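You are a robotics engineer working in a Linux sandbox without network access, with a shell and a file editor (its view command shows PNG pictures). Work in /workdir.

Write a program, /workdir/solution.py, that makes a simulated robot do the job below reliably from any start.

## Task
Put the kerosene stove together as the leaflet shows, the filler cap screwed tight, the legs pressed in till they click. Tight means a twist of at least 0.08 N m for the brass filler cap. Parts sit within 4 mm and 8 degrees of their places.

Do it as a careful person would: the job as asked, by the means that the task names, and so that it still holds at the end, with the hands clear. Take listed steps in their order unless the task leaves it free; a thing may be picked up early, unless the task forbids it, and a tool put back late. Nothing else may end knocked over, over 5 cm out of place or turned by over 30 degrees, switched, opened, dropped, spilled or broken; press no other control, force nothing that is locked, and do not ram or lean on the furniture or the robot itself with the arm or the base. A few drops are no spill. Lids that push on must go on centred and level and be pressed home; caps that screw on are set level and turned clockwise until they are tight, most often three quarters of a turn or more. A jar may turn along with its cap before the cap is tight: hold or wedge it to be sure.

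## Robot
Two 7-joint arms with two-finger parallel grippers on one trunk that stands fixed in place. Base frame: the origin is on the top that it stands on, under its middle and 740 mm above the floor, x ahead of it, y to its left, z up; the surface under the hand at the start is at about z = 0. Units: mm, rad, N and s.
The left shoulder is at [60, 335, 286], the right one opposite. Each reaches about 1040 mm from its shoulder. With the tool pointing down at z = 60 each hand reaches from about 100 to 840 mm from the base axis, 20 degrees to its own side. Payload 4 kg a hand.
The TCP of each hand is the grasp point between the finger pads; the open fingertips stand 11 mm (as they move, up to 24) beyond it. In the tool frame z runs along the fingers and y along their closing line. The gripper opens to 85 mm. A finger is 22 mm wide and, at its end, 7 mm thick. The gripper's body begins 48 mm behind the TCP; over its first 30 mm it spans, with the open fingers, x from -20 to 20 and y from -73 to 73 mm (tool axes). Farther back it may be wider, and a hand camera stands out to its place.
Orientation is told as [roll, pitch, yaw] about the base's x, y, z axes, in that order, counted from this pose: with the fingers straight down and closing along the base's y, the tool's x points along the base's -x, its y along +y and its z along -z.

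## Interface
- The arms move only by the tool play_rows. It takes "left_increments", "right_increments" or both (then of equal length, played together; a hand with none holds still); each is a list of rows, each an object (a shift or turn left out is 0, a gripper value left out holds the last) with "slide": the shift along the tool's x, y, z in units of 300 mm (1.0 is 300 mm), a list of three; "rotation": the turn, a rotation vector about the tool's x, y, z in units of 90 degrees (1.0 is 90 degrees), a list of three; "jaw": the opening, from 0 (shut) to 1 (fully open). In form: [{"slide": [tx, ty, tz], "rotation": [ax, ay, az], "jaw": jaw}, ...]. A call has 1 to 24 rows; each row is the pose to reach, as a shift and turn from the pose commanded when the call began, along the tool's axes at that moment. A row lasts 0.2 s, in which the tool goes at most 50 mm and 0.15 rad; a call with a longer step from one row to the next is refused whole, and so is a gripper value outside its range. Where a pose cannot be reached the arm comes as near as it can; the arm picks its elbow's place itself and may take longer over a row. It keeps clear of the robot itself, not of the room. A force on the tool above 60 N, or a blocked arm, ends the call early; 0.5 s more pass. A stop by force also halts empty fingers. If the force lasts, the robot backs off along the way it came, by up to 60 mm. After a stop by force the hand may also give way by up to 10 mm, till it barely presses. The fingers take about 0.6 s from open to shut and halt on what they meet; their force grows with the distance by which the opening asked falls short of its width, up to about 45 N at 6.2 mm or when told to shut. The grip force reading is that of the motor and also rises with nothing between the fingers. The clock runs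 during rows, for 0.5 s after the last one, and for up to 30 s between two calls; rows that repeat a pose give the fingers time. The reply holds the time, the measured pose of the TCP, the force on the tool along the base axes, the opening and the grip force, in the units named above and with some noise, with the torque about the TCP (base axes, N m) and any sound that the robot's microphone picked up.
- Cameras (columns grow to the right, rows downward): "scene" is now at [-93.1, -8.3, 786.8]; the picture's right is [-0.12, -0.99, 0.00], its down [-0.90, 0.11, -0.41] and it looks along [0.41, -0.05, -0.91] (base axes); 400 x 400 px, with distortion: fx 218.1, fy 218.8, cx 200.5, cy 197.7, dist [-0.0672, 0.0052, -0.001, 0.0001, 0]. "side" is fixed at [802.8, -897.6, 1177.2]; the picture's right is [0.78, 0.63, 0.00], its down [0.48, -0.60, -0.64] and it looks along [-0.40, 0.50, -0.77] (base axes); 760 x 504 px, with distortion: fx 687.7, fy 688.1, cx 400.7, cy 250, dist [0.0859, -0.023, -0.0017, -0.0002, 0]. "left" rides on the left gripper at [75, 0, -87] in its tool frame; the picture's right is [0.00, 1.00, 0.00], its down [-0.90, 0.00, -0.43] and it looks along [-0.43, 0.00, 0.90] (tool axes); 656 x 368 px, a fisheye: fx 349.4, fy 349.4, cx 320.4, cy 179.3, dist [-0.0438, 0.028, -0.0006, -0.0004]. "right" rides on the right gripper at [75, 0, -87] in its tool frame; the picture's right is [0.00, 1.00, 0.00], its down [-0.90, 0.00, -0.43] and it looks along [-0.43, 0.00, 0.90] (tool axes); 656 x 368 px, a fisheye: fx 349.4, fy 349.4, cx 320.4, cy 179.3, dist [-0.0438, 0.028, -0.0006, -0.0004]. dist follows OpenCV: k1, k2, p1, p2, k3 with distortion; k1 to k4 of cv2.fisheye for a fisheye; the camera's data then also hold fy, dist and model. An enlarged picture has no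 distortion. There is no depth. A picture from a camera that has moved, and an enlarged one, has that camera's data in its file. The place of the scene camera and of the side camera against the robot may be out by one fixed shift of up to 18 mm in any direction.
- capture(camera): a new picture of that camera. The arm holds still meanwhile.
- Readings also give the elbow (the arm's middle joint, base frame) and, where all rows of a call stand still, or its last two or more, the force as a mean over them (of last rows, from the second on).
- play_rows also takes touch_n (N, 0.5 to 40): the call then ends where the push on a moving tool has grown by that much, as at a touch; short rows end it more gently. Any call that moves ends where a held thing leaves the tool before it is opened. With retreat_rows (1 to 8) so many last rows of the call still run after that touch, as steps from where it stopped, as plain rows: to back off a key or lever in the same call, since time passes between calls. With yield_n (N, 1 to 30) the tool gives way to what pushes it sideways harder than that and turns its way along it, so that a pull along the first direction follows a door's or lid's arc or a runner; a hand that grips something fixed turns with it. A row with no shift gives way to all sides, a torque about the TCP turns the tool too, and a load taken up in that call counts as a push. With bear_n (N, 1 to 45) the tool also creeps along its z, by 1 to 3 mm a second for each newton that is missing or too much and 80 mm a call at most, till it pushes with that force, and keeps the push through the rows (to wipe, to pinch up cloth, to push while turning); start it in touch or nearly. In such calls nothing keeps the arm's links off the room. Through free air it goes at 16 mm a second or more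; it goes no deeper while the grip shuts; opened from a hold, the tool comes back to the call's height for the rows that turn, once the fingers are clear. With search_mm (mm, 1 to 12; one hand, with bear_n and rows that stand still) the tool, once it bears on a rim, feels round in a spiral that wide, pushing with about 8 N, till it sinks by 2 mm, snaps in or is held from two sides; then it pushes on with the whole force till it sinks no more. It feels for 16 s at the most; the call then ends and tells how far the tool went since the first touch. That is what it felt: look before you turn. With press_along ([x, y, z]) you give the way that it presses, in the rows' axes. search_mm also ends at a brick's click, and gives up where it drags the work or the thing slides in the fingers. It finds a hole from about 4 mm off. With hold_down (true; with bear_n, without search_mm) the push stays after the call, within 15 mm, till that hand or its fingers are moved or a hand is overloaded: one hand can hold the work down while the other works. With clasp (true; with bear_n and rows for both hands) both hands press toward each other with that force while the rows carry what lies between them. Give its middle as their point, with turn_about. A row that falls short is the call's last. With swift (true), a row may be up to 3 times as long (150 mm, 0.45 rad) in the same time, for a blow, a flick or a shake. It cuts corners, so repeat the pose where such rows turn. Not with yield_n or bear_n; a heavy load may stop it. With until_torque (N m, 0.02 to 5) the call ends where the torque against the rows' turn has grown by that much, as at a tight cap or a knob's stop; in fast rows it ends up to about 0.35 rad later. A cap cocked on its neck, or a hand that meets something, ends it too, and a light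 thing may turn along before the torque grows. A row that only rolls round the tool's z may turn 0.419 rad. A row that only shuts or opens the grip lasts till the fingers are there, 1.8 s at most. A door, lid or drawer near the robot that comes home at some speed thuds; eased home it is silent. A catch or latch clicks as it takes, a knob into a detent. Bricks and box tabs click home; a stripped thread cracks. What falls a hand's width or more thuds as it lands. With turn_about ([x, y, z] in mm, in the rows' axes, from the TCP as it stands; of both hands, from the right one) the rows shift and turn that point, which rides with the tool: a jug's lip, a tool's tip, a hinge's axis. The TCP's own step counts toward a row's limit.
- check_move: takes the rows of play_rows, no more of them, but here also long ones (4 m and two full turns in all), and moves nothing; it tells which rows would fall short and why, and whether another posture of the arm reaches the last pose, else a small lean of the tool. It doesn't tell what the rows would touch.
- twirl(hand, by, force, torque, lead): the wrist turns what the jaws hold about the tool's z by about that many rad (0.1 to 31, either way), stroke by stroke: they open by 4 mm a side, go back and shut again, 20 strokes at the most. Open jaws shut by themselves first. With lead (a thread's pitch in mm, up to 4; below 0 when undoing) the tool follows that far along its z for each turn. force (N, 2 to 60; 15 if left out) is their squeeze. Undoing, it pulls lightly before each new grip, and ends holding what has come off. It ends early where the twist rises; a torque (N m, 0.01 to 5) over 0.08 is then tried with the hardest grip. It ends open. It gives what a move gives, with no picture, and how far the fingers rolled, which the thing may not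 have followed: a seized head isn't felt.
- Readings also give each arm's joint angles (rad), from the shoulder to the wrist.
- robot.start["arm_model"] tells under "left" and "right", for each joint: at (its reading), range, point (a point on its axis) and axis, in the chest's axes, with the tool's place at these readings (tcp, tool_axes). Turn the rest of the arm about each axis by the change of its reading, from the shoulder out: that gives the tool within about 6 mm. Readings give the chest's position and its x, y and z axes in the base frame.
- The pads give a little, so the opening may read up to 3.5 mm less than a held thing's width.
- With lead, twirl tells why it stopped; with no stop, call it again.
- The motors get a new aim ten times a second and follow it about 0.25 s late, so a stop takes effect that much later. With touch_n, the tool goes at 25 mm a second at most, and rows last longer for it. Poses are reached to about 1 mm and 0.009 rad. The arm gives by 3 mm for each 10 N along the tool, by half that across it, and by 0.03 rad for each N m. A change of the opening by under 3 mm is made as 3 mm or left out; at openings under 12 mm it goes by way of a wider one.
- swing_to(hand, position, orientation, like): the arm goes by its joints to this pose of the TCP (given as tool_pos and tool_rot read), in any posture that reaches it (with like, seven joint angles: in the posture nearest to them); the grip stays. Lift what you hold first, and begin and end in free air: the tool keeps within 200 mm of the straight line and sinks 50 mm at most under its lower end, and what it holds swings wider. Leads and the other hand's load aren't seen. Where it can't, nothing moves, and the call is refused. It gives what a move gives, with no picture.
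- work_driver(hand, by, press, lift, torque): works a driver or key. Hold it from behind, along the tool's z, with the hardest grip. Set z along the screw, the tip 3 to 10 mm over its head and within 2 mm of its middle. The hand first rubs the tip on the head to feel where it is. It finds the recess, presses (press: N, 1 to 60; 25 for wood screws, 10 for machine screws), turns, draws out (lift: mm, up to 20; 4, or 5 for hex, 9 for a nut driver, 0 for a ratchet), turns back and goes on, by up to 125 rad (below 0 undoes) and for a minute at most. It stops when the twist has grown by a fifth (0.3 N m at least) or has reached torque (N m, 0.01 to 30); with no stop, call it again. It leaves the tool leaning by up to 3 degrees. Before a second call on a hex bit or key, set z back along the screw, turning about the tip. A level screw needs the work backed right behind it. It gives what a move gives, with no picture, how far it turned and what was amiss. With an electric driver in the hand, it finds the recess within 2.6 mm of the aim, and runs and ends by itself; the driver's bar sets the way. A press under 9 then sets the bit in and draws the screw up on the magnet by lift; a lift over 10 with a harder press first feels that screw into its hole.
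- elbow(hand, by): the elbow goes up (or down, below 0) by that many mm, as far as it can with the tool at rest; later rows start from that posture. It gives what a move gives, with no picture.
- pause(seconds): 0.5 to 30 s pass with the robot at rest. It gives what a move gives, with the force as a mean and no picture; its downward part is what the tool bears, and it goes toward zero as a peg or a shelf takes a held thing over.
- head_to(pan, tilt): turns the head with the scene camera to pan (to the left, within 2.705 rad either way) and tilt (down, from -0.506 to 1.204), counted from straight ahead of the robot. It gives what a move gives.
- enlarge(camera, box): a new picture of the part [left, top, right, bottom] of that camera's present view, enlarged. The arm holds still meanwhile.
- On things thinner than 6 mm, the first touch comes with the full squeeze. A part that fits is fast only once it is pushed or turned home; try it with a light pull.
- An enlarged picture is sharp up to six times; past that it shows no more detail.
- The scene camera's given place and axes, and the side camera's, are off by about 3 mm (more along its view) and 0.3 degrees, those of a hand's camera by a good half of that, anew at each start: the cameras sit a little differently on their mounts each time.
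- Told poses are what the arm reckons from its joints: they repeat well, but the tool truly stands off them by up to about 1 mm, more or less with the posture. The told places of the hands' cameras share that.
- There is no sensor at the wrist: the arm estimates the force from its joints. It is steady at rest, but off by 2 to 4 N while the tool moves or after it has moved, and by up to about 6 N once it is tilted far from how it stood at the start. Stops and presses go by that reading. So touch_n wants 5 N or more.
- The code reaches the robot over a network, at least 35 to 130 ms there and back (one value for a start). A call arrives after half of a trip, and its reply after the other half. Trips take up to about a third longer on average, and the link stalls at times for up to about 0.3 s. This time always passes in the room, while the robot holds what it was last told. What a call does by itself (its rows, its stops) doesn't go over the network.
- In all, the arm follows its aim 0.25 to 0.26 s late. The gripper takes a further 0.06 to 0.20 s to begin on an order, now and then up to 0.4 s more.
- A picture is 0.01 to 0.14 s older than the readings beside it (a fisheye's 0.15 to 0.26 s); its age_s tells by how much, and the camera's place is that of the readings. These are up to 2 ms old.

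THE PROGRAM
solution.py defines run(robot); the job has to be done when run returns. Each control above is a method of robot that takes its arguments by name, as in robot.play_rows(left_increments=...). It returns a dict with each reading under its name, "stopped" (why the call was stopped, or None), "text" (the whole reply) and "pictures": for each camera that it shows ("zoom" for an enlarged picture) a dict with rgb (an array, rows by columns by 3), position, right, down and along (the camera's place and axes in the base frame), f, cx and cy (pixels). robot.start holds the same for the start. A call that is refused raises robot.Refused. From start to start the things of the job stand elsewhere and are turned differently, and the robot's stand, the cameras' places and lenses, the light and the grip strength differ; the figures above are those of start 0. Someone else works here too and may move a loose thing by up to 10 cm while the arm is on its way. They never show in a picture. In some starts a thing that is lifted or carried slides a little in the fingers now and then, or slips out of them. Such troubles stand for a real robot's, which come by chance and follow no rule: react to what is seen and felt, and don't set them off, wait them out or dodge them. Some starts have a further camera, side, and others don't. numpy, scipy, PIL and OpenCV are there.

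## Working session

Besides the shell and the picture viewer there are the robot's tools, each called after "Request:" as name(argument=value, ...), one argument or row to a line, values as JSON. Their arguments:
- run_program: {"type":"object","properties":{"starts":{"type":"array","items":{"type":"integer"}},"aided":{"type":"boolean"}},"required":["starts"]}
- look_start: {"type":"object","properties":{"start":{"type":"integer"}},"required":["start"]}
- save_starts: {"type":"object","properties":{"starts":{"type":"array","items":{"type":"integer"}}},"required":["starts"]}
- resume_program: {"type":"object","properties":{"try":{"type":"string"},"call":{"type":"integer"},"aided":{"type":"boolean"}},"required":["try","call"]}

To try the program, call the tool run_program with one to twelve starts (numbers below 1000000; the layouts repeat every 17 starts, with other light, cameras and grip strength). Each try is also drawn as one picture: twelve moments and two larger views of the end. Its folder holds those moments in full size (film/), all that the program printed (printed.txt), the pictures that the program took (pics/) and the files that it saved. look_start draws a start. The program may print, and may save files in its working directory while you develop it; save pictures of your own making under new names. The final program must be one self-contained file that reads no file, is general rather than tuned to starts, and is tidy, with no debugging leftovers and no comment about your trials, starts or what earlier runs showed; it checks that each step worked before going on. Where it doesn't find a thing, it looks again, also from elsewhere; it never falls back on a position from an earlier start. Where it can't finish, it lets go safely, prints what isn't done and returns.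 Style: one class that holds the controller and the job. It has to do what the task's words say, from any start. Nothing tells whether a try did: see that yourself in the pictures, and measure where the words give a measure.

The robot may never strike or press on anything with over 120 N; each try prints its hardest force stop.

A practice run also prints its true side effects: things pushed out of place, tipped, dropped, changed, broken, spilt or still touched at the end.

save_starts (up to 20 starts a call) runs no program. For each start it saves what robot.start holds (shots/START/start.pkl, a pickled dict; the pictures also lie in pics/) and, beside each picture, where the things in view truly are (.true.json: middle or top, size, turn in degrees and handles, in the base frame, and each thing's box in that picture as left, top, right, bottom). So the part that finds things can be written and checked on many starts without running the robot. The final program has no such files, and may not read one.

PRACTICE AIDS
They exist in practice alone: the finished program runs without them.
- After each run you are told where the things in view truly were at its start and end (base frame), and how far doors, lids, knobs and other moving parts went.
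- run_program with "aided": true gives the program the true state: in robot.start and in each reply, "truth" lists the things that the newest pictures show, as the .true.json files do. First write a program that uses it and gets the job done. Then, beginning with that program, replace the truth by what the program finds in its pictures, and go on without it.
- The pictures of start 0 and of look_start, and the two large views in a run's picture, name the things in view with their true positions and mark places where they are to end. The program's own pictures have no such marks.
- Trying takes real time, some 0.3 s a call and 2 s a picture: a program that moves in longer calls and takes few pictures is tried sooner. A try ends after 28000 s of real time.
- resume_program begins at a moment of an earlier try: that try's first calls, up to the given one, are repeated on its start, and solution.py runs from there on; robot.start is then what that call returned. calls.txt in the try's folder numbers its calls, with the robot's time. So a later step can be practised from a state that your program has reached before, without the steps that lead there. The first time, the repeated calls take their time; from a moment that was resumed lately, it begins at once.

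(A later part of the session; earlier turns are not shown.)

```bash
cd /workdir/dev; cat src/f_parts.py | head -420
```

```text
    # ------------------------------------------------------------ choosing a grip

    def hold(self, hand, part, poses, grip, near, costs=0.0, taking=False):
        """The handiest way to hold a part by a grip at one of the poses, in reach and touching nothing."""
        shut = hand_model(round(grip.width)).skin
        costs = np.repeat(np.broadcast_to(costs, len(poses)), len(spins(part.model)))
        poses = (np.array(poses)[:, None] @ spins(part.model)).reshape(-1, 4, 4)
        tools = poses @ grip.tool
        tilts = np.arccos(np.clip(-tools[:, 2, 2], -1, 1))
        level = np.minimum(carried(poses, part.model.skin)[..., 2].min(1), 0)
        fair = (tilts < 95 * DEG) & (np.abs(tools[:, 2, 1]) < 0.75) & ((shut @ tools[:, 2, :3].T).min(0) + tools[:, 2, 3] > level + 0.3)
        costs, choices, best = costs + 4 * tilts + 4 * np.abs(tools[:, 2, 1]), [], None
        for number in [k for k in np.argsort(costs) if fair[k]][:48]:
            joints, cost = self.posture(hand, tools[number], near)
            if joints is not None:
                choices.append(Record(cost=cost + costs[number], tool=tools[number], pose=poses[number], joints=joints))
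        for choice in sorted(choices, key=lambda choice: choice.cost):
            if best and best.cost <= choice.cost:
                break
            if self.vet(hand, part, grip, choice, taking) and (not best or choice.cost < best.cost) \
                    and self.can_get(hand, near, shifted(choice.tool, 70 * choice.way)):
                best = choice
        return best

    def vet(self, hand, part, grip, hold, taking):
        """Whether the hand can get to a hold and away.  Notes the ways in and out, and adds to its cost."""
        others, tool, itself = self.standing(part), hold.tool, Record(model=part.model, pose=hold.pose)
        fingers = carried(tool, hand_model(round(grip.width + grip.spare)).skin)
        balls, radii = arm_balls(forward(self.arms[hand], hold.joints)[0])
        pillar = self.pillars[OTHER[hand]]
        from_robot = min(gap(fingers, [MAST, self.pillars[hand][0]], reach=35), gap(fingers + [[0 * Z], [150 * Z]], pillar, 3.0),
                         gap(balls[:, 6:], [MAST, *pillar], radii[6:] + 6))
        if from_robot < 12 or gap(balls[:, 6:], others, radii[6:]) < 11 \
                or gap(carried(tool, hand_model(round(grip.width)).skin), others, reach=1) < 0.3:
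            return False
        hold.cost += (35 - from_robot) / 10 + self.dislike(hand, tool)

        def room_along(way):
            if self.posture(hand, shifted(tool, 110 * way), hold.joints)[0] is None:
                return 0.0
            swept = fingers + np.array([0, 12, 30, 60])[:, None, None] * way
            return min(gap(swept, others, reach=12), 4 * gap(swept, [itself], reach=3) + 1)

        back, up = -tool[:3, 2], unit(Z - tool[:3, 1] * tool[2, 1]) if taking else Z
        free = above = room_along(up)
        hold.way, hold.lift = up, Z
        if taking and back @ up < 0.99:
            behind = room_along(back)
            if behind > min(above, 3):
                hold.way, free = back, behind
            if part.strayed and (above < 1 or gap(surface(part) + 20 * Z, others) < -2):
                hold.lift, above = back, behind
                hold.cost += 3 * (gap(surface(part) + 20 * back, others) < -2)
        foot = carried(hold.pose, sole(part.model)) + 12 * Z
        hold.cost += (12 - free) / 4 + 4 * hidden(foot, self.eye(hand, tool)[:3, 3], others).mean()
        return min(free, above) > 1

    def plan(self, part, targets, costs):
        """The hand, the grip and the holds with which to take a part and to put it at one of the targets."""
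        poses = [part.pose]
        if part.kind in REVERSIBLE and part.pose[2, 2] < 0.7:
            poses.append(upended(part))

        def least(grip, ends, more=0.0):
            tools = np.array(ends)[:, None] @ spins(part.model) @ grip.tool
            return (4 * np.arccos(np.clip(-tools[..., 2, 2], -1, 1)).min(1) + more).min()

        best, enough = None, np.inf
        for bound, _, grip in sorted((grip.cost + least(grip, poses) + least(grip, targets, costs), number, grip)
                                     for number, grip in enumerate(GRIPS[part.kind])):
            if bound > enough:
                break
            for hand in HANDS:
                take = self.hold(hand, part, poses, grip, self.joints(hand), taking=True)
                put = take and self.hold(hand, part, targets, grip, take.joints, costs)
                if put and (not best or grip.cost + take.cost + put.cost < best.cost):
                    best = Record(cost=grip.cost + take.cost + put.cost, hand=hand, grip=grip, take=take, put=put)
                    enough = min(enough, bound + 4.5, best.cost - 1)
        return best

    def free_spots(self, part):
        """A few clear places on the table, near a part, at which both hands are at ease."""
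        spots = grid(self.table, 25)
        obstacles = [MAST, *self.standing(part), *(pillar[0] for pillar in self.pillars.values())]
        taken = np.vstack([surface(thing)[::4, :2] for thing in obstacles])
        room = np.minimum(cKDTree(taken).query(spots[:, :2])[0], -outside(self.table, spots) - 50) - part.model.size / 2
        stretch = sum(np.abs(np.linalg.norm((spots - arm.points[1])[:, :2], axis=1) - 430) for arm in self.arms.values())
        away = np.linalg.norm((spots - middle(part))[:, :2], axis=1)
        merit = 4 * np.minimum(room, 75) - 0.3 * stretch - 0.2 * np.abs(away - 120) - np.maximum(250 - spots[:, 0], 0)
        for _ in range(4):
            spot = spots[merit.argmax()]
            merit[np.linalg.norm(spots - spot, axis=1) < 110] = -np.inf
            yield spot

    def plan_aside(self, part):
        """A plan for laying a part down at a clear place, as nearly upright as can be."""
        stances = [frame(rotation=turn(Z, yaw)) @ shifted(stance, -carried(stance, part.model.centre) * (1, 1, 0))
                   for stance in STANCES[part.kind]
                   for yaw in np.arange(0, 360, 45 if part.model.fold or abs(stance[2, 2]) < 0.99 else 360) * DEG]
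        costs = 8.0 * np.arccos([stance[2, 2] for stance in stances])
        plans = (self.plan(part, [shifted(stance, spot) for stance in stances], costs) for spot in self.free_spots(part))
        return next((plan for plan in plans if plan), None)

    def plan_fitting(self, part, step, seat):
        """A plan for putting a part into a seat or, if that is deep, far enough for it to drop home."""
        targets = [seat, shifted(seat, (step.depth - 14) * Z)] if step.depth > 30 else [seat]
        return self.plan(part, targets, 6.0 * np.arange(len(targets)))

    def is_handy(self, part):
        """Whether a part can be taken from above by one of its usual grips."""
        return any(self.hold(hand, part, [part.pose], grip, self.joints(hand), taking=True)
                   for grip in GRIPS[part.kind] if grip.cost == 0 and grip.tool[2, 2] < -0.85 for hand in HANDS)

    def hemmed_in(self, step, seat):
        """The loose parts that would no longer be handy once a step is done."""
        near = [part for part in self.things if part.kind in STANDING_UP and part.kind != step.kind and not part.fitted
                and part.relaid < 2 and np.linalg.norm((middle(part) - seat[:3, 3])[:2]) < 280]
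        self.things.append(new_thing(step.kind, seat))
        near = [part for part in near if not self.is_handy(part)]
        self.things.pop()
        return [part for part in near if self.is_handy(part)]

    def choose(self, step, seat):
        """The part to move next for a step, a plan for it, and whether that only lays it down handier.

        So are laid down parts that the step would hem in, and those that cannot go straight to
        their seat, or only with the hand nearly level.
        """
        for part in self.hemmed_in(step, seat):
            if plan := self.plan_aside(part):
                return part, plan, True
        loose = sorted((thing for thing in self.of_kind(step.kind) if not thing.fitted),
                       key=lambda part: np.linalg.norm(middle(part) - seat[:3, 3]))
        for parts in ([part for part in loose if part.strayed], [part for part in loose if not part.strayed]):
            steep = []
            for part in parts:
                plan = self.plan_fitting(part, step, seat)
                if plan and (plan.put.tool[2, 2] < -0.64 or part.relaid > 1 or part.kind not in STANDING_UP):
                    return part, plan, False
                steep += [(part, plan, False)] if plan else []
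            for part in parts:
                if plan := self.plan_aside(part):
                    return part, plan, True
            if steep:
                return steep[0]
        return self.doubt(min(loose, key=lambda part: part.doubts), "cannot be reached")

    # ------------------------------------------------------------ taking and putting

    def sight(self, hand, thing, shift, earlier=()):
        """Look at a thing that stands within so many mm of where it is known, and note its place."""
        views = [*earlier, self.view(hand, self.around(thing, shift + 4))]
        seen = Record(model=thing.model, pose=thing.pose)
        freedom = np.vstack([on_table(thing, shift, shift * DEG), freedom_of([(1.2 if earlier else 0.3) * Z])])
        fit(views, seen, self.standing(thing), freedom)
        if refine(views[-1:], Record(**vars(seen)), self.standing(thing), freedom) < 0.3:
            self.doubt(thing)
        thing.pose = seen.pose
        return views

    def straddle(self, hand, part, grip, way=Z):
        """Bring the open fingers round a part, coming against a way."""
        tips = carried(part.pose @ grip.tool, (0, 0, finger_reach(grip.width)))
        clear = min(((surface(part) - tips) @ way).max(), 45) + 8
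        self.set_jaw(hand, grip.width + grip.spare)
        self.travel(hand, shifted(part.pose @ grip.tool, way * (clear + max(62, 115 - crown(part)[2]))))
        self.way_out[hand] = way
        views = self.sight(hand, part, 10)
        self.reach(hand, shifted(part.pose @ grip.tool, way * clear), 1.5)
        self.sight(hand, part, 2.5, views)
        self.reach(hand, shifted(part.pose @ grip.tool, way * clear), 0.7)
        left = (self.tool(hand) - part.pose @ grip.tool)[:3, 3] @ way
        if self.push(hand, -left * way, 4.0, 9) > 2.5:
            raise RuntimeError(f"the fingers ran into something at the {part.kind}")

    def grasp(self, hand, part, grip):
        self.set_jaw(hand, 0)
        if abs(self.opening(hand) - grip.width + 0.5) > 3.5:
            raise RuntimeError(f"the fingers did not shut on the {part.kind}")

    def pick(self, hand, part, grip, hold):
        part.pose = hold.pose
        self.straddle(hand, part, grip, hold.way)
        self.grasp(hand, part, grip)
        part.origin, part.grip, part.in_hand = part.pose, grip, inverse(self.tool(hand)) @ part.pose
        part.in_hand[1, 3] = inverse(grip.tool)[1, 3]
        self.held[hand], width = part, self.opening(hand)
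        if self.push(hand, hold.lift * (80 - 35 * hold.lift[2]), 10.0, 20) > 10 or abs(self.opening(hand) - width) > 3:
            raise RuntimeError(f"the {part.kind} did not come up with the hand")
        self.way_out[hand] = Z

    def ahead(self, hand, tool):
        """The level direction in which a hand's camera looks past the fingers."""
        level = unit(np.cross(tool[:3, 1], Z))
        return level * np.sign(level @ (tool - self.eye(hand, tool))[:3, 3])

    def outlook(self, hand, entry):
        """A pose of the held part near the one at which it enters its seat, from which the seat can be seen."""
        part, choices = self.held[hand], []
        mouth, tool = carried(entry, sole(part.model)), entry @ inverse(part.in_hand)
        gripper = hand_model(round(self.opening(hand)))
        for aside in (0, 10, 20, 35, -35, -60):
            for height in (15, 25, 40):
                shift = aside * self.ahead(hand, tool) + height * Z
                load = [Record(model=part.model, pose=shifted(entry, shift)), Record(model=gripper, pose=shifted(tool, shift))]
                if aside == 0 or min(gap(surface(thing), self.standing()) for thing in load) > 6:
                    covered = hidden(mouth, self.eye(hand, load[1].pose)[:3, 3], load).mean()
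                    choices.append((covered + np.linalg.norm(shift) / 150, len(choices), load[0].pose))
        return min(choices)[2]

    def see_in_hand(self, hand, view):
        """Note how the held part sits between the fingers, in which it may have slid or swung."""
        part, tool, sights = self.held[hand], self.tool(hand), []
        x, y, z = tool[:3, :3].T
        tips, across = carried(tool, (0, 0, finger_reach(part.grip.width) - 7)), np.cross(y, Z)
        for slid, swung in [(0, 0.0)] + [(slid, swung) for swung in (0.0, -0.3, 0.3, -0.6, 0.6) for slid in (3, 12, 21)]:
            seen = Record(model=part.model, pose=twisted(shifted(part.pose, -slid * Z), np.append(0 * y, swung * y), tips))
            slide, swing, rock = (5.0, 0.17, 0.03 + slid / 200) if slid else (1.0, 0.015, 0.012)
            turns = [np.append(np.cross(axis, middle(seen) - tips), axis) for axis in (swing * y, rock * across)]
            support = fit([view], seen, self.standing(), np.vstack([freedom_of([1.2 * x, 1.8 * y, 1.2 * z, slide * Z]), *turns]))
            sights.append((support - 0.08 * (slid > 0), len(sights), seen.pose))
            if sights[-1][0] > 0.47:
                break
        support, _, pose = max(sights)
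        if support < 0.25:
            raise RuntimeError(f"the {part.kind} does not sit in the hand as it did")
        part.pose, part.in_hand = pose, inverse(tool) @ pose

    def shift_stove(self, view, bases, shift, *others):
        """Fit some parts of the stove to a view, and note the whole as moved.  Gives their move, or None."""
        for size in (1, 3):
            seen = group(bases)
            freedom = freedom_of([size * shift * X, size * shift * Y, 1.5 * Z], [size * shift * 0.004 * Z])
            if fit([view], seen, [*self.standing(*bases), *others], freedom) > 0.3:
                change = seen.pose @ inverse(bases[0].pose)
                for thing in self.stove():
                    thing.pose = shifted(change @ thing.pose, -change[2, 3] * Z)
                return change
        return self.doubt(bases[0])

    def aim(self, hand, bases, entry):
        """Look at the held part and at the things that take it.  Gives their move since they were last seen."""
        part = self.held[hand]
        mouth = carried(entry, sole(part.model))
        view = self.view(hand, np.vstack([self.around(part, 15), *(mouth + 35 * way for way in (X, -X, Y, -Y))]))
        self.see_in_hand(hand, view)
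        return self.shift_stove(view, bases, 4, part)

    def hover(self, hand, pose, tolerance=2.0):
        """Move the held part straight to a pose."""
        part = self.held[hand]
        self.reach(hand, pose @ inverse(part.in_hand), tolerance, part.in_hand[:3, 3])

    def seat_as_held(self, hand, seat):
        """The turn of a seat at which the held part can be put in, as it now sits in the fingers."""
        part = self.held[hand]
        grip = Record(tool=inverse(part.in_hand), width=part.grip.width, spare=part.grip.spare)
        hold = self.hold(hand, part, [seat], grip, self.joints(hand))
        if not hold:
            raise RuntimeError(f"the {part.kind} has slid too far in the fingers")
        return hold.pose

    def insert(self, hand, bases, seat, depth):
        """Lower the held part into a seat that it enters so many mm higher.

        After a miss it aims anew, a little farther or nearer, which is what the camera judges worst.
        """
        part, first, place = self.held[hand], min(depth, 8), inverse(self.tank.pose) @ shifted(seat, depth * Z)
        for farther in (0.0, 0.0, 0.0, 1.4, -1.4, 2.8, -2.8):
            entry = self.tank.pose @ place
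            self.travel(hand, self.outlook(hand, entry) @ inverse(part.in_hand))
            expected = part.pose
            entry = shifted(self.aim(hand, bases, entry) @ entry, farther * self.ahead(hand, self.tool(hand)))
            if not is_at(part, expected, 4.0):
                place = inverse(self.tank.pose) @ shifted(self.seat_as_held(hand, shifted(entry, -depth * Z)), depth * Z)
                continue
            self.hover(hand, shifted(entry, Z * max(8, part.pose[2, 3] - entry[2, 3])))
            self.hover(hand, shifted(entry, 3 * Z), 0.5)
            self.push(hand, -Z * (3 + first + (2 if first == depth else 0)), 1.0, 7)
            if entry[2, 3] - part.pose[2, 3] < first / 2:
                self.feel(hand)
            if entry[2, 3] - part.pose[2, 3] > first / 2:
                for touch in (7, 10):
                    left = part.pose[2, 3] - entry[2, 3] + depth
                    if left > 2:
                        self.push(hand, -Z * (left + 1), 2.5, touch)
                return
            self.line(hand, shifted(self.tool(hand), 16 * Z))
        raise RuntimeError(f"the {part.kind} does not go in")

    def bear(self, hand, force, **options):
        """Press straight down with a force."""
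        down = (-Z @ self.tool(hand)[:3, :3]).tolist()
        self.act("play_rows", **{hand + "_increments": [{}] * 10}, bear_n=force, press_along=down, **options)

    def feel(self, hand):
        """Search for the seat with the held part, which bears on its rim."""
        self.bear(hand, 9, search_mm=3.5)
        self.bear(hand, 2)

    def release(self, hand):
        part, self.held[hand] = self.held[hand], None
        self.set_jaw(hand, part.grip.width + part.grip.spare)
        tips = carried(self.tool(hand), (0, 0, finger_reach(part.grip.width)))
        self.line(hand, shifted(self.tool(hand), Z * (crown(part)[2] + 15 - tips[2])), 10.0)

    def set_down(self, hand, pose):
        """Put the held part down at a pose."""
        part = self.held[hand]
        if np.linalg.norm((part.pose - pose)[:2, 3]) > 5:
            self.travel(hand, shifted(pose, 50 * Z) @ inverse(part.in_hand))
            self.hover(hand, shifted(pose, 50 * Z), 0.7)
        if self.push(hand, -Z * (part.pose[2, 3] - pose[2, 3] + 1.5), 3.0, 7) > 6:
            self.feel(hand)
            if self.push(hand, -Z * (part.pose[2, 3] - pose[2, 3] + 1.5), 3.0, 7) > 6:
                raise RuntimeError(f"the {part.kind} does not go down where it should")
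        self.release(hand)
        part.pose = pose

    def let_go(self, hand):
        """Lower the held part till something bears it, and leave it there."""
        part = self.held[hand]
        for _ in range(6):
            if self.push(hand, -72 * Z, 3.0, 7) > 3:
                break
        self.release(hand)
        self.lose(part)

    def recover(self):
        """Put back what the hands hold, and take them clear of what they were at."""
        for hand in HANDS:
            if self.held[hand]:
                self.attempt(self.set_down, hand, self.held[hand].origin)
            if self.held[hand]:
                self.attempt(self.let_go, hand)
            if self.tool(hand)[2, 3] < 300:
                self.attempt(self.set_jaw, hand, self.opening(hand) + 5)
                self.attempt(self.push, hand, 60 * self.way_out[hand], 10.0, 15)
            self.way_out[hand] = Z

    # ------------------------------------------------------------ the steps

    def bases(self, step):
        return [thing for thing in self.of_kind(step.base) if thing.fitted]

    def seat(self, step):
        bases = self.bases(step)
        return (bases[0] if len(bases) == 1 else self.tank).pose @ step.place

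    def sits(self, view, part, seat):
        """Whether a view shows a part on a seat.  If so, its place is noted."""
        stove = self.stove(part)
        register(view, stove, [*self.standing(part, *stove), Record(model=part.model, pose=seat)])
        seen = Record(model=part.model, pose=seat)
        support = fit([view], seen, self.standing(part), freedom_of([2 * X, 2 * Y, 2 * Z], [0.03 * X, 0.03 * Y]))
        if support < 0.4 or not is_at(seen, seat):
            return False
        part.pose = shifted(seat, (middle(seen) - carried(seat, part.model.centre)) * (1, 1, 0))
        return True

    def confirm(self, hand, part, seat):
        """See that a part sits on a seat: with the hand that put it there, or else from another side."""
        part.pose = seat
        points, outward = self.around(part, 30), np.arctan2(*(middle(part) - middle(self.tank))[1::-1])
        sides = [polar(0.6, outward + angle, 1) for angle in (-1, 1)]
        if not (self.sits(self.view(hand, points), part, seat)
                or self.sits(self.look_from(sides, crown(part), 130, points), part, seat)):
            self.lose(part)
            raise RuntimeError(f"the {part.kind} does not sit in its place")

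    def install(self, step):
        """Put a part on the seat of a step.  Gives the part, or None if it was only laid down handier."""
        seat = self.seat(step)
        for part in self.of_kind(step.kind):
            if part.strayed and is_at(part, seat, 3.5):
                part.pose = seat
                return part
        part, plan, aside = self.choose(step, seat)
        self.take_turn(plan.hand, plan.take.tool, plan.put.tool)
        self.pick(plan.hand, part, plan.grip, plan.take)
        if aside:
            self.set_down(plan.hand, plan.put.pose)
            part.strayed, part.block, part.relaid = False, None, part.relaid + 1
            return None
        self.insert(plan.hand, self.bases(step), plan.put.pose, step.depth - (plan.put.pose - seat)[2, 3])
        self.release(plan.hand)
        self.confirm(plan.hand, part, self.seat(step))
        return part

    def take_hold(self, part, grip, hand, pose):
        """Shut the fingers of a hand on a part that is on the stove."""
        part.pose = pose
        self.take_turn(hand, pose @ grip.tool)
        self.straddle(hand, part, grip)
        self.grasp(hand, part, grip)

    def press(self, leg):
        """Press a leg home, with the fingertips bearing on the shoulder under its pin."""
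        holds = [(self.hold(hand, leg, [leg.pose], PRESSING_GRIP, self.joints(hand)), hand) for hand in HANDS]
        holds = [(hold.cost, hand, hold.pose) for hold, hand in holds if hold]
        if not holds:
            raise RuntimeError("the leg cannot be reached")
        _, hand, pose = min(holds)
        self.take_hold(leg, PRESSING_GRIP, hand, pose)
        for force in (20, 32, 45):
            if not self.snapped:
                self.bear(hand, force)
        if not self.snapped:
            self.line(hand, shifted(self.tool(hand), -10 * Z), 0.5)
        self.bear(hand, 2)
        self.set_jaw(hand, PRESSING_GRIP.width + PRESSING_GRIP.spare)
        self.line(hand, shifted(self.tool(hand), 30 * Z), 10.0)
        if not self.snapped:
            raise RuntimeError("the leg has not clicked")

    def wrench(self, cap):
        """The hand and the pose of the cap from which half a turn can be made, starting clear of the tray."""
        choices = []
        for hand, arm in self.arms.items():
```

```bash
cd /workdir/dev; sed -n 420,520p src/f_parts.py; cat src/d_grips.py
```

```text
        for hand, arm in self.arms.items():
            for yaw in np.array([0, 180, -30, 150, 30, 210]) * DEG:
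                pose = frame(cap.pose[:3, 3], self.tank.pose[:3, :3] @ turn(Z, yaw))
                joints, cost = self.posture(hand, pose @ TURNING_GRIP.tool, self.joints(hand))
                if joints is not None and joints[6] * (arm.axes[6] @ arm.tool[:, 2]) < -0.75:
                    choices.append((cost + 3 * abs(np.sin(yaw)), hand, yaw, pose))
        if not choices:
            raise RuntimeError("the cap cannot be reached")
        return min(choices)[1::2]

    def tighten(self, cap, seat):
        """Screw the cap down by half turns, till the wrist feels it tight."""
        grip = TURNING_GRIP
        hand, pose = self.wrench(cap)
        self.take_hold(cap, grip, hand, pose)
        start = self.tool(hand)
        for stroke in range(8):
            if stroke >= 4:
                self.act("twirl", hand=hand, by=0.5, force=40, torque=0.1, lead=3.0)
                if "torque" in (self.now["stopped"] or ""):
                    break
                self.grasp(hand, cap, grip)
            self.roll(hand, np.pi + 0.08, 0.3, 3.0)
            self.set_jaw(hand, grip.width + grip.spare)
            height = self.tool(hand)[2, 3]
            self.line(hand, shifted(self.tool(hand), 32 * Z))
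            self.roll(hand, -np.pi, 0.4)
            self.reach(hand, shifted(start, Z * (height + 32 - start[2, 3])), 0.7)
            self.push(hand, Z * (max(height, start[2, 3] - 6) - self.tool(hand)[2, 3]), 4.0, 9)
            self.grasp(hand, cap, grip)
        else:
            raise RuntimeError("the cap does not get tight")
        self.line(hand, shifted(self.tool(hand), 70 * Z), 15.0)
        cap.pose = shifted(seat, -6 * Z)
        self.shift_stove(self.view(hand, self.around(self.tank, 0)), [self.tank], 6)
        self.confirm(hand, cap, self.tank.pose @ frame(NECK - 12 * Z))

    def work(self, step):
        """Do what is left of a step."""
        for sought in list(self.lost):
            if {step.kind, step.base, "tank"} & {member.kind for member in sought.members}:
                self.retrieve(sought)
        for hand in sorted(set(HANDS) - self.calibrated):
            self.calibrate(hand)
        if not step.part:
            step.part = self.install(step)
            if not step.part:
                return
            step.part.fitted, step.part.strayed, step.part.doubts, step.part.block = True, False, 0, None
        if step.kind == "cap":
            self.tighten(step.part, self.seat(step))
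        if step.kind == "leg" and not self.snapped:
            self.press(step.part)
        step.done, self.snapped = True, False

    def inspect(self):
        """Look at the finished stove from two sides for parts that have been pushed off their seats."""
        open_to_view = [step for step in self.steps if step.kind in ("spreader", "wide tube", "ring", "rest")]
        points = np.vstack([self.around(step.part, 10) for step in open_to_view])
        target = np.append(middle(self.tank)[:2], points[:, 2].max())
        for angle in (0.5, 0.5 + np.pi, 2.0):
            view = self.look_from([polar(0.5, angle, 1)], target, 170, points)
            open_to_view = [step for step in open_to_view if not self.sits(view, step.part, step.part.pose)]
            if not open_to_view:
                return
        for step in open_to_view:
            self.lose(step.part)

    def assemble(self):
        """Do the steps in their order, each again where it went wrong."""
        while left := [step for step in self.steps if not step.done]:
            step = left[0]
            step.tries += 1
            if step.tries > 12:
                raise RuntimeError(f"giving up on the {step.kind}")
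            if not self.attempt(self.work, step):
                self.recover()
            elif all(step.done for step in self.steps):
                self.attempt(self.inspect)

    def run(self):
        self.attempt(self.survey) and self.attempt(self.assemble)
        self.recover()
        for hand in HANDS:
            self.attempt(self.take_turn, hand)
        left = [step.kind for step in self.steps if not step.done]
        print("Not done: " + ", ".join(left) if left else "The stove is together.")


def run(robot):
    StoveBuilder(robot).run()


# ---------------------------------------------------------------- grips

LEANS = (0, 15, 30, 45, 60, 70, 80, 90)
BEYOND = (105, 120, 135, 150, 165, 180)


def both_ways(leans):
    return sorted({side * lean * DEG for lean in leans for side in (1, -1)})


def pinch(at, width, spare, yaw=0.0, leans=LEANS, past=7.0, rise=5.0, cost=0.0):
    """Grips on a point of a part that is so wide there, with the fingertips reaching past it.

    spare is by how much the fingers open beyond that width to come and go.  As they lean,
    their hold rises along the part.
    """
    return [Record(tool=tool_pose(np.array(at) + rise * abs(np.sin(lean)) * Z, yaw, lean)
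                   @ frame((0, 0, past - finger_reach(width))), width=width, spare=spare, cost=cost)
            for lean in both_ways(leans)]


def nip(at, width, spare, bite, yaw=0.0, leans=(70, 80, 90), cost=1.0):
    """Grips on a slim part that lies on its side: a corner of the fingers reaches bite past its axis."""
    grips = []
    for lean in both_ways(leans):
        sine, cosine = abs(np.sin(lean)), np.cos(lean) + 1e-9
        corner = (bite * np.sign(lean), 0, (min(bite * sine / cosine, 22 * sine) - bite * cosine / sine) / 2)
        tool = tool_pose(at + turn(Z, yaw) @ corner, yaw, lean) @ frame((11 * np.sign(lean), 0, -finger_reach(width)))
        grips.append(Record(tool=tool, width=width, spare=spare, cost=cost + 2 * cosine))
    return grips


def endwise(length, bite):
    """A grip on the two ends of a slim part that lies on its side."""
    tool = frame(length / 2 * Z, turn(X, np.pi / 2)) @ frame((0, 0, bite - finger_reach(length)))
    return [Record(tool=tool, width=length, spare=10, cost=4.0)]


GRIPS = {
    "cap": pinch((0, 0, 12), 26.8, 12) + pinch((0, 0, 7), 26.8, 12, leans=(45, 90) + BEYOND, past=3, rise=0, cost=1),
    "wick": (pinch((0, 0, 50), 7.8, 9) + nip((0, 0, 52), 7.8, 9, 2.9) + nip((0, 0, 29), 7.8, 9, 2.9)
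             + pinch((0, 0, 29), 7.8, 9, leans=LEANS[4:], past=5, rise=0, cost=1) + endwise(58, 2.9)),
    "narrow tube": pinch((0, 0, 62), 48.2, 14) + pinch((0, 22.3, 75), 6, 9, leans=LEANS[:3], cost=3),
    "spreader": pinch((0, 0, 18), 16, 12) + pinch((0, 0, 10), 50, 12, leans=LEANS + BEYOND, rise=0, cost=2),
    "wide tube": [grip for side in (1, -1) for grip in pinch((0, 44.3 * side, 84.5), 5.5, 8, leans=LEANS[:2])
                  + pinch((0, 43.3 * side, 80), 7.5, 12, leans=LEANS[2:5], rise=0, cost=1)],
    "leg": pinch((0, 0, 91), 13, 9) + [grip for z in (105, 75, 45) for grip in nip((0, 0, z), 13, 9, 5.8, leans=LEANS[3:])],
    "ring": [grip for angle in np.array([0, 30, 60, 90]) * DEG for side in (-90, 90)
             for grip in pinch(polar(71.4, angle, 8.2), 41.2, 12, angle + side * DEG, LEANS[:4])],
    "rest": [grip for yaw in (0, np.pi) for grip in pinch((-3, 0, 20), 8.9, 10, yaw)
             + pinch((0, 0, 14), 8.9, 10, yaw, LEANS[3:] + BEYOND, past=2, rise=0, cost=2)
             + nip((-10.5, 0, 26.5), 43, 10, 3.5, yaw + np.pi / 2, LEANS[3:], cost=2)
             + nip((-10.5, 0, 26.5), 43, 10, 9, yaw + np.pi / 2, LEANS[2:], cost=2)],
}
TURNING_GRIP = pinch((0, 0, 13), 26.8, 10, leans=(0,))[0]
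PRESSING_GRIP = pinch((0, 0, 134.5), 7.6, 12, leans=(0,))[0]
```

```bash
cd /workdir/dev; cat src/e_class.py
```

```text
# ---------------------------------------------------------------- the job

class StoveBuilder:
    """Drives both arms to put the stove together."""

    def __init__(self, robot):
        self.robot, self.now = robot, robot.start
        self.arms = {hand: arm_geometry(self.now["arm_model"][hand], self.now["chest position"]) for hand in HANDS}
        self.pillars = {hand: arm_things(arm, np.zeros(7))[:2] for hand, arm in self.arms.items()}
        self.lenses = {hand: self.now["pictures"][hand] for hand in HANDS}
        self.mounts = {hand: inverse(self.tool(hand)) @ camera_pose(self.lenses[hand]) for hand in HANDS}
        self.corrections = {hand: np.eye(4) for hand in HANDS}
        self.calibrated = set()
        self.table = table_outline(self.now["pictures"]["scene"])
        self.bounds = elbow_room(self.table)
        self.tank, self.things, self.lost = new_thing("tank"), [], []
        self.held, self.way_out = dict.fromkeys(HANDS), dict.fromkeys(HANDS, Z)
        self.steps = [Record(kind=kind, base=base, place=place, depth=depth, part=None, done=False, tries=0)
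                      for kind, base, place, depth in STEPS]
        self.goals, self.shunned = [], []
        self.moved, self.snapped = True, False

    # ------------------------------------------------------------ readings and moves

    def act(self, control, **arguments):
        """Call a control that moves something, keep its readings, and see that no load has slipped out."""
        self.now = getattr(self.robot, control)(**arguments)
        self.moved = control != "pause"
        self.snapped |= "snap" in self.now["text"]
        for hand, part in self.held.items():
            if part:
                part.pose = self.tool(hand) @ part.in_hand
                if self.opening(hand) < 0.4 * part.grip.width:
                    self.held[hand] = None
                    self.lose(part)
                    raise RuntimeError(f"the {part.kind} slipped out of the {hand} hand")
        return self.now

    def attempt(self, step, *arguments):
        """Whether a step works.  If not, the pose last gone to is shunned from then on."""
        try:
            step(*arguments)
        except (RuntimeError, self.robot.Refused) as trouble:
            print(trouble)
            self.shunned += self.goals[-1:]
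            return False
        return True

    def dislike(self, hand, tool):
        """A cost for tool poses that are like, or right under, those at which something went wrong."""
        return 3 * sum(side == hand and np.linalg.norm((pose - tool)[:2, 3]) < 30 and np.abs(pose - tool)[:3, :3].max() < 0.4
                       for side, pose in self.shunned)

    def tool(self, hand):
        rotation = Rotation.from_euler("xyz", self.now[hand + "_tool_rot"]).as_matrix() @ DOWN
        return frame(self.now[hand + "_tool_pos"], rotation)

    def joints(self, hand):
        return np.array(self.now[hand + "_joint angles"])

    def opening(self, hand):
        return self.now[hand + "_gripper_width"]

    def rows(self, hand, goal, step):
        """Rows that take the tool straight to a pose, with steps of at most that many mm."""
        move = inverse(self.tool(hand)) @ goal
        rotation = Rotation.from_matrix(move[:3, :3]).as_rotvec()
        count = int(min(24, max(np.linalg.norm(move[:3, 3]) / step, np.linalg.norm(rotation) / 0.12) + 1))
        return [{"slide": (move[:3, 3] * part / 300).tolist(), "rotation": (rotation * part / (np.pi / 2)).tolist()}
                for part in np.arange(1, count + 1) / count]

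    def line(self, hand, goal, step=30.0, **options):
        """Move straight to a pose.  Gives why the move was stopped, or None."""
        return self.act("play_rows", **{hand + "_increments": self.rows(hand, goal, step)}, **options)["stopped"]

    def reach(self, hand, goal, tolerance=2.0, point=(0, 0, 0)):
        """Move straight to a pose through free air, and correct till a point of the tool frame is there."""
        for _ in range(4):
            tool = self.tool(hand)
            miss = carried(goal, point) - carried(tool, point)
            askew = Rotation.from_matrix(goal[:3, :3] @ tool[:3, :3].T).magnitude() > 0.013
            if not askew and np.linalg.norm(miss * (1, 1, 0.4)) < tolerance:
                return
            stopped = self.line(hand, goal if askew else shifted(tool, miss * (1 if np.abs(miss).max() > 1.2 else 0.7)))
            if stopped:
                raise RuntimeError(f"the {hand} hand was stopped: {stopped}")
        if np.linalg.norm(self.tool(hand)[:3, 3] - goal[:3, 3]) > 4:
            raise RuntimeError(f"the {hand} hand fell short")

    def push(self, hand, shift, step, touch):
        """Go straight by a shift until the force has grown by touch.  Gives how many mm were left."""
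        goal = shifted(self.tool(hand), shift)
        self.line(hand, goal, step, touch_n=touch)
        return (goal - self.tool(hand))[:3, 3] @ unit(shift)

    def roll(self, hand, angle, step, lead=0.0):
        """Turn the tool about its z, following a thread of that lead."""
        angles = np.linspace(0, angle, int(abs(angle) / step) + 2)[1:]
        rows = [{"slide": [0, 0, lead * a / (2 * np.pi) / 300], "rotation": [0, 0, a / (np.pi / 2)]} for a in angles.tolist()]
        if self.act("play_rows", **{hand + "_increments": rows})["stopped"]:
            raise RuntimeError(f"the {hand} hand was stopped: {self.now['stopped']}")

    def set_jaw(self, hand, opening):
        self.act("play_rows", **{hand + "_increments": [{"jaw": float(np.clip(opening / 85, 0, 1))}] * 2})

    # ------------------------------------------------------------ paths

    def body(self, hand):
        """An arm's links and its gripper as things."""
        gripper = Record(kind="hand", model=hand_model(round(self.opening(hand))), pose=self.tool(hand))
        return arm_things(self.arms[hand], self.joints(hand)) + [gripper]

    def standing(self, *but):
        """The things that are in no hand, but for those named."""
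        return [thing for thing in self.things if not any(thing is other for other in (*but, *self.held.values()))]

    def of_kind(self, kind):
        return [thing for thing in self.things if thing.kind == kind]

    def stove(self, *but):
        """The tank and the parts that are on it, but for those named."""
        return [self.tank] + [thing for thing in self.standing(self.tank, *but) if thing.fitted]

    def floor(self):
        """The height above which the hands miss the things whose places are not known."""
        return max((sought.model.high[2] + 20 for sought in self.lost), default=0.0)

    def from_walls(self, places):
        """For each set of places of an arm's joints, how far the arm stays inside its bounds."""
        return -(outside(self.bounds, places[:, 3:]) + (58, 52, 52, 100, 75)).max(1)

    def room(self, hand, joints, other_arm, floor=0.0):
        """The least distances from an arm with its load, over the postures: to the things, and to the robot or the walls."""
        places, tools = forward(self.arms[hand], joints)
        points = hand_model(round(self.opening(hand))).skin[::5]
        if self.held[hand]:
            points = np.vstack([points, carried(self.held[hand].in_hand, self.held[hand].model.skin[::5])])
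        points, things, robot = carried(tools, points), self.standing(), [MAST, *other_arm]
        balls, radii = arm_balls(places)
        return np.array([
            min(gap(points, things), gap(balls[:, 6:], things, radii[6:]), points[..., 2].min() - floor),
            min(gap(points, [self.pillars[hand][0], *robot], 8.0), gap(balls[:, 6:], robot, radii[6:] + 8),
                self.from_walls(places).min())])

    def posture(self, hand, tool, near):
        """The handiest joint angles for a tool pose when coming from others, and their cost."""
        joints, cost = postures(self.arms[hand], tool)
        if len(joints):
            cost = cost + np.abs(joints - near) @ (0.2, 0.2, 0.2, 0.2, 0.2, 0.2, 0.1)
            cost[self.from_walls(forward(self.arms[hand], joints)[0]) < 15] = np.inf
        return (joints[cost.argmin()], cost.min()) if np.isfinite(cost).any() else (None, np.inf)

    def sweep(self, first, last):
        """The postures that a swing goes through."""
        return np.linspace(first, last, int(np.abs(last - first) @ (25, 25, 15, 20, 12, 12, 6)) + 2)

    def route(self, hand, here, goal, other_arm):
        """A free way from a posture to a tool pose: how far to rise first, and the postures to swing through."""
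        start, at_start = forward(self.arms[hand], here)[1][0], self.room(hand, here, other_arm)
        shoulder = self.arms[hand].points[1]
        middle = (start[:3, 3] + goal[:3, 3]) / 2 - shoulder
        detours = [None] + [tool_pose(shoulder + polar(400, np.arctan2(middle[1], middle[0]) * share, 90), yaw)
                            for share in (1, 0) for yaw in (np.pi, np.pi / 2, -np.pi / 2)]
        for detour in detours:
            close = []
            for height in np.arange(min(start[2, 3], goal[2, 3]), 420, 30):
                rise, above = max(0, height - start[2, 3]), shifted(goal, Z * max(0, height - goal[2, 3]))
                stops = [here if rise < 1 else self.posture(hand, shifted(start, rise * Z), here)[0]]
                for pose in (detour, above, goal):
                    if pose is not None and stops[-1] is not None:
                        stops.append(self.posture(hand, pose, stops[-1])[0])
                if stops[-1] is None or np.abs(stops[-1] - stops[-2])[[3, 5, 6]].max() > 1.2:
                    continue
                up, *swings, down = (self.sweep(a, b) for a, b in zip([here, *stops], stops))
                at_goal = np.maximum(self.room(hand, stops[-1], other_arm), (-np.inf, 4))
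                at_ends = self.room(hand, np.vstack([up, down]), other_arm)
                if any(at_ends < np.minimum(np.minimum(at_start, at_goal) - 1, 4)):
                    break
                free = self.room(hand, np.vstack(swings), other_arm, self.floor())
                if free[0] > 1 and all(free > np.minimum(at_ends - 1.5, 14)):
                    close.append((free[0], rise, swings))
                    if free[0] > 14:
                        break
            if close:
                return max(close, key=lambda way: way[0])[1:]
        return None

    def can_get(self, hand, here, goal):
        """Whether there is a way from a posture to a tool pose once the other arm has moved aside."""
        return self.route(hand, here, goal, self.pillars[OTHER[hand]]) is not None

    def travel(self, hand, goal):
        """Bring the tool to a pose by a free way, moving the other arm aside if need be."""
        self.goals.append((hand, goal))
        route = self.route(hand, self.joints(hand), goal, self.body(OTHER[hand]))
        if route is None:
            self.park(OTHER[hand], goal)
            route = self.route(hand, self.joints(hand), goal, self.body(OTHER[hand]))
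        if route is None:
            raise RuntimeError(f"the {hand} hand has no free way")
        self.follow(hand, route, goal)

    def swing(self, hand, first, last):
        """Go from one posture to another by the joints or, where the robot will not, in short straight moves."""
        tools = forward(self.arms[hand], np.linspace(first, last, int(np.abs(last - first).max() / 0.2) + 2))[1]
        angles = Rotation.from_matrix(tools[-1, :3, :3] @ DOWN).as_euler("xyz")
        try:
            self.act("swing_to", hand=hand, position=tools[-1, :3, 3].tolist(), orientation=angles.tolist(), like=last.tolist())
        except self.robot.Refused:
            for tool in tools[1:]:
                self.reach(hand, tool, 5.0)
        else:
            if self.now["stopped"]:
                raise RuntimeError(f"the {hand} hand was stopped: {self.now['stopped']}")

    def follow(self, hand, route, goal):
        rise, paths = route
        self.reach(hand, shifted(self.tool(hand), rise * Z), 5.0)
        for path in paths:
            stops = np.linspace(path[0], path[-1], int(np.abs(path[-1] - path[0])[:6].max() / 1.1) + 2)
            for first, last in zip(stops, stops[1:]):
                self.swing(hand, first, last)
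        self.reach(hand, goal, 3.0)

    def park(self, hand, *busy):
        """Take an arm up and away from the stove and from the poses that the other one needs."""
        other_arm, shoulder, choices = self.body(OTHER[hand]), self.arms[hand].points[1], []
        avoided = np.array([pose[:3, 3] for pose in busy] + [thing.pose[:3, 3] for thing in self.of_kind("tank")])
        for bearing in np.arange(-30, 106, 15) * DEG * np.sign(shoulder[1]):
            for radius in (260, 340):
                place = shoulder + polar(radius, bearing, 105)
                apart = np.linalg.norm((avoided - place)[:, :2], axis=1).min(initial=420)
                for yaw in np.arange(0, 360, 45) * DEG:
                    tool = tool_pose(place, yaw)
                    joints, cost = self.posture(hand, tool, self.joints(hand))
                    if joints is not None and self.room(hand, joints, other_arm).min() > 15:
                        choices.append((cost - apart / 60, len(choices), tool))
        for _, _, tool in sorted(choices)[:15]:
            route = self.route(hand, self.joints(hand), tool, other_arm)
            if route:
                return self.follow(hand, route, tool)
        raise RuntimeError(f"the {hand} arm cannot get out of the way")

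    def take_turn(self, hand, *busy):
        """See that the other arm leaves this one room at the stove and at the poses."""
        other = OTHER[hand]
        tool = self.tool(other)
        places = [pose[:3, 3] for pose in busy] + [thing.pose[:3, 3] for thing in self.of_kind("tank")]
        if tool[2, 3] < 330 or any(np.linalg.norm((place - tool[:3, 3])[:2]) < 300 for place in places):
            self.park(other, *busy)

    # ------------------------------------------------------------ looking

    def eye(self, hand, tool):
        return tool @ self.mounts[hand] @ self.corrections[hand]

    def view(self, hand, points=None):
        """A picture of a hand's camera: all of it, or enlarged around some points."""
        if self.moved:
            self.act("pause", seconds=0.5)
        if points is None:
            picture, scale = self.robot.capture(camera=hand)["pictures"][hand], 1.0
        else:
            picture = self.robot.enlarge(camera=hand, box=self.window(hand, points))["pictures"]["zoom"]
            scale = min(1.0, np.linalg.norm(points.mean(0) - picture["position"]) / picture["f"] / FINEST)
        robot = [MAST, *self.body(OTHER[hand]), *[self.body(hand)[k] for k in (0, 1, 4)]]
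        return Record(rgb=cv2.resize(picture["rgb"], None, fx=scale, fy=scale, interpolation=cv2.INTER_AREA),
                      pose=camera_pose(picture) @ self.corrections[hand], f=picture["f"] * scale,
                      centre=(picture["cx"] * scale - 0.5, picture["cy"] * scale - 0.5), robot=robot, cache={},
                      fisheye=picture["dist"] if picture.get("model") == "fisheye" else None)

    def window(self, hand, points):
        """The box of a hand camera's picture that holds the points."""
        lens = self.lenses[hand]
        whole = Record(pose=self.eye(hand, self.tool(hand)), f=lens["f"], centre=(lens["cx"], lens["cy"]), fisheye=lens["dist"])
        pixels, size = project(whole, points), np.array(lens["rgb"].shape[1::-1])
        low, high = np.clip(pixels.min(0), 0, size), np.clip(pixels.max(0), 0, size)
        half = np.minimum(max((high - low).max() / 2 + 6, 50), size / 2)
        middle = np.clip((low + high) / 2, half, size - half)
        return [int(value) for value in (*(middle - half), *(middle + half))]

    def around(self, thing, margin):
        """Points that span a thing and a margin around it."""
        return np.vstack([surface(thing)[::3] + margin * way for way in (X, -X, Y, -Y)])

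    def vantage(self, target, spot, hands=HANDS, sides=()):
        """The hand and tool pose that best bring a target, in plain sight, to a spot of the tool frame.

        It is seen from above, or from one of the directions given as sides.
        """
        choices = []
        for hand in hands:
            for lean in np.array([0, -20, 20, -40, 40]) * DEG:
                for yaw in np.arange(0, 360, 30) * DEG:
                    tool = tool_pose(target, yaw, lean) @ frame(-np.array(spot))
                    joints, cost = self.posture(hand, tool, self.joints(hand))
                    if joints is not None:
                        sight = self.eye(hand, tool)[:3, 3] - target
                        cost += min((8 * angle_between(sight, side) for side in sides), default=2 * angle_between(sight, Z))
                        cost += np.linalg.norm(target - self.arms[hand].points[1]) / 150 + self.dislike(hand, tool)
                        choices.append((cost, len(choices), hand, tool, joints))
        probes = target + np.array([(0, 0, 0), (12, 0, 0), (-12, 0, 0), (0, 12, 0), (0, -12, 0)])
        blockers = [MAST, *self.standing(), *(pillar[0] for pillar in self.pillars.values())]
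        for _, _, hand, tool, joints in sorted(choices):
            if self.room(hand, joints, self.pillars[OTHER[hand]], self.floor()).min() > 20 \
                    and hidden(probes, self.eye(hand, tool)[:3, 3], blockers).mean() < 0.5 \
                    and self.can_get(hand, self.joints(hand), tool):
                return hand, tool
        return None, None

    def go_to_see(self, target, spot, hands=HANDS, sides=()):
        """Take a camera to a vantage on a target.  Gives its hand."""
        for _ in range(3):
            hand, tool = self.vantage(target, spot, hands, sides)
            if hand and self.attempt(self.take_turn, hand, tool, frame(target)) and self.attempt(self.travel, hand, tool):
                return hand
        raise RuntimeError("a place cannot be looked at")

    def look_from(self, sides, target, distance, points):
        """An enlarged picture of some points, taken that far from a target and from one of the sides."""
        return self.view(self.go_to_see(target, (0, 0, distance), sides=sides), points)

    # ------------------------------------------------------------ finding things

    def overlook(self, near=None):
        """Pictures of the table from high up and from a place outward, each of what the earlier ones show least."""
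        spots = grid(self.table, 50) + 15 * Z
        interest = np.ones(len(spots))
        if near is not None:
            interest = 0.02 + np.exp(-((spots - near)[:, :2] ** 2).sum(1) / 120 ** 2)
        closeness = np.exp(-((spots[:, None] - spots) ** 2).sum(2) / (200 if near is None else 90) ** 2)
        for _ in range(22):
            best = (closeness @ interest).argmax()
            interest = interest * (1 - 0.6 * closeness[best])
            hand, tool = self.vantage(spots[best], (-90, 0, 345))
            if hand and self.attempt(self.travel, hand, tool):
                view = self.view(hand)
                interest = interest * (1 - 0.9 * clarity(view, spots, self.things))
                yield view

    def find(self, sought, views, more):
        """Whether some pictures of the table, or else more, show a lost group, and a closer look bears that out."""
        batch = list(views)
        while True:
            guesses = [guess for view in batch for guess in search(sought, [view], self.things, self.table)
                       if guess.merit > SURE / 2 and guess.shown > 0.6]
            fresh = (guess for guess in sorted(guesses, key=lambda guess: -guess.merit)
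                     if all(np.linalg.norm(middle(guess) - middle(tried)) > 20 for tried in sought.tried))
            for guess in islice(fresh, min(len(batch) + 1, 3)):
                sought.tried.append(guess)
                if self.attempt(self.examine, sought, guess):
                    return True
            batch = list(islice(more, 1))
            if not batch:
                return False
            views += batch

    def admit(self, found, pose):
        """Note a lost group as being at a pose."""
        self.things += found.members
        self.lost = [sought for sought in self.lost if sought is not found]
        for member, place in zip(found.members, found.places):
            member.pose = pose @ place
            if member.kind in REVERSIBLE and member.pose[2, 2] < -0.1:
                member.pose = upended(member)

    def examine(self, sought, guess):
        """Look closely, and from its broad side, where a lost group seems to be, and note it if it is there."""
        centre, size = middle(guess), sought.model.size
        spreads, axes = np.linalg.eigh(np.cov(surface(guess)[:, :2].T))
        across = np.append(axes[:, 0], 0) * 0.8 * (spreads[1] > 1.6 * spreads[0])
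        away = max(140 + size / 3, self.floor() + 60 - crown(guess)[2])
        view = self.look_from([Z + across, Z - across], crown(guess), away, self.around(guess, 20 + size / 8))
        poses = [twisted(guess.pose, np.array([0, 0, 0, 0, 0, yaw]), centre) for yaw in np.arange(0, 360, 60) * DEG]
        sights = [seen for seen in search(sought, [view], self.things, square(centre, 0.8 * size + 15), poses)
                  if seen.merit > SURE and seen.shown > 0.7 and np.linalg.norm(middle(seen) - centre) < 10 + size / 3]
        if not sights:
            raise RuntimeError(f"no {sought.kind} is where one seemed to be")
        self.admit(sought, max((seen for seen in sights if seen.merit > 0.7 * sights[0].merit),
                               key=lambda seen: seen.support).pose)

    def hunt(self, sought, near):
        """Look from all round for a part that may lie on or against others near a place, and note the likeliest sight."""
        if np.linalg.norm((near - middle(self.tank))[:2]) < 125:
            near = (near + 2 * middle(self.tank)) / 3
        radius = 115 + sought.model.size / 4
        around = [thing for thing in self.things if thing.kind != "leaflet"
                  and np.linalg.norm((middle(thing) - near)[:2]) < radius + 30]
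        target = np.append(near[:2], max([crown(thing)[2] for thing in around], default=20))
        points = np.array([near * (1, 1, 0) + polar(radius, angle, z) for angle in range(7) for z in (0, target[2] + 20)])
        views = [self.look_from([polar(0.7, angle, 1)], target, 200, points) for angle in np.array([45, 135, 225, 315]) * DEG]
        for view in views if around else ():
            register(view, around, self.standing(*around))
        guesses = [sought.pose, sought.members[0].origin]
        sought.sights.append(search_anywhere(sought.model, views, self.things, near, radius, guesses))

    def miss(self, sought):
        """Note that a group of things has to be looked for."""
        self.things = [thing for thing in self.things if not any(thing is member for member in sought.members)]
        self.lost.append(sought)

    def lose(self, part):
        """Note that a part has to be looked for by itself."""
        self.miss(group([part]))
        part.fitted, part.strayed, part.block, part.relaid = False, False, None, 0
        for step in self.steps:
            if step.part is part:
                step.part, step.done = None, False

    def doubt(self, thing, trouble="is not where it was"):
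        """Give up on a thing's place: first together with all that it stands on, the next time by itself."""
        if thing is self.tank or (thing.fitted and not thing.doubts):
            self.miss(group(self.stove()))
        elif thing.block and not thing.doubts:
            self.miss(group([thing.block] + [pin for pin in self.things if pin.block is thing.block]))
        else:
            self.lose(thing)
        thing.doubts += 1
        raise RuntimeError(f"the {thing.kind} {trouble}")

    def retrieve(self, sought):
        """Find a lost group again: near its last place, then all over the table, and a part also among other things."""
        pictures, part, can_fall = self.overlook(middle(sought)), sought.members[0], sought.kind in STANCES
        sought.stances, sought.tried, sought.sights = STANCES.get(sought.kind, sought.stances), [], []

        def unsure(merit):
            return all(seen.merit < merit for seen in sought.sights)

        if self.find(sought, [], islice(pictures, 2)):
            return
        if can_fall:
            self.attempt(self.hunt, sought, middle(sought))
        if (unsure(2 * SURE) or part.doubts > 1) and self.find(sought, [], pictures):
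            return
        for likely in [self.tank, *sorted(sought.tried, key=lambda guess: -guess.merit)[:2]]:
            if can_fall and unsure(2 * SURE):
                self.attempt(self.hunt, sought, middle(likely))
        if unsure(SURE):
            raise RuntimeError(f"the {sought.kind} cannot be found")
        self.admit(sought, max(sought.sights, key=lambda seen: seen.merit).pose)
        part.strayed = True

    def survey(self):
        """Look over the table and find what is on it: large things first, as bits of them resemble the small ones."""
        for hand in HANDS:
            self.set_jaw(hand, 85)
            self.line(hand, shifted(self.tool(hand), Z * max(0, 370 - self.tool(hand)[2, 3])))
        singles = ("ring", "wide tube", "narrow tube", "spreader", "cap", "rest", "rest", "rest")
        self.lost = [group([new_thing("leaflet")]), stand("leg"), group([self.tank]), stand("wick"),
                     *(group([new_thing(kind)]) for kind in singles)]
        leaflet, views, pictures = self.lost[0], [], self.overlook()
        for view in pictures:
            views.append(view)
            sights = search(leaflet, views, [], self.table) if len(views) >= 8 else []
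            if sights and sights[0].merit > SURE * 8 / len(views) and sights[0].shown > 0.8:
                break
        else:
            raise RuntimeError("the leaflet cannot be found")
        self.admit(leaflet, sights[0].pose)
        for sought in list(self.lost):
            if self.find(sought, views, pictures) and sought.kind == "tank":
                all(self.attempt(self.calibrate, hand) for hand in HANDS)

    def calibrate(self, hand):
        """Find how a camera truly sits on its hand, by turning it above the tank."""
        tank, sights = self.tank, []
        self.go_to_see(crown(tank), (0, 0, 190), [hand])
        wrist, others = self.joints(hand), self.standing(tank)
        for last in sorted((-2.0, 0.0, 2.0), key=lambda angle: -angle * np.sign(wrist[6])):
            joints = np.append(wrist[:6], last + 0.5 * np.sign(wrist[6]))
            self.travel(hand, forward(self.arms[hand], joints)[1][0])
            view = self.view(hand, carried(tank.pose, [polar(98, angle, 60) for angle in np.arange(0, 6.3, 0.4)]))
            seen = Record(model=tank.model, pose=tank.pose)
            if fit([view], seen, others, freedom_of([7 * X, 7 * Y, 4 * Z], [2 * DEG * Z])) > 0.3:
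                sights.append((view, seen))
        if len(sights) < 3:
            self.doubt(tank)
        tank.pose, change = hand_eye(sights, others, shifted(sights[-1][1].pose, -Z * sights[-1][1].pose[2, 3]))
        self.corrections[hand] = self.corrections[hand] @ change
        self.calibrated.add(hand)
```

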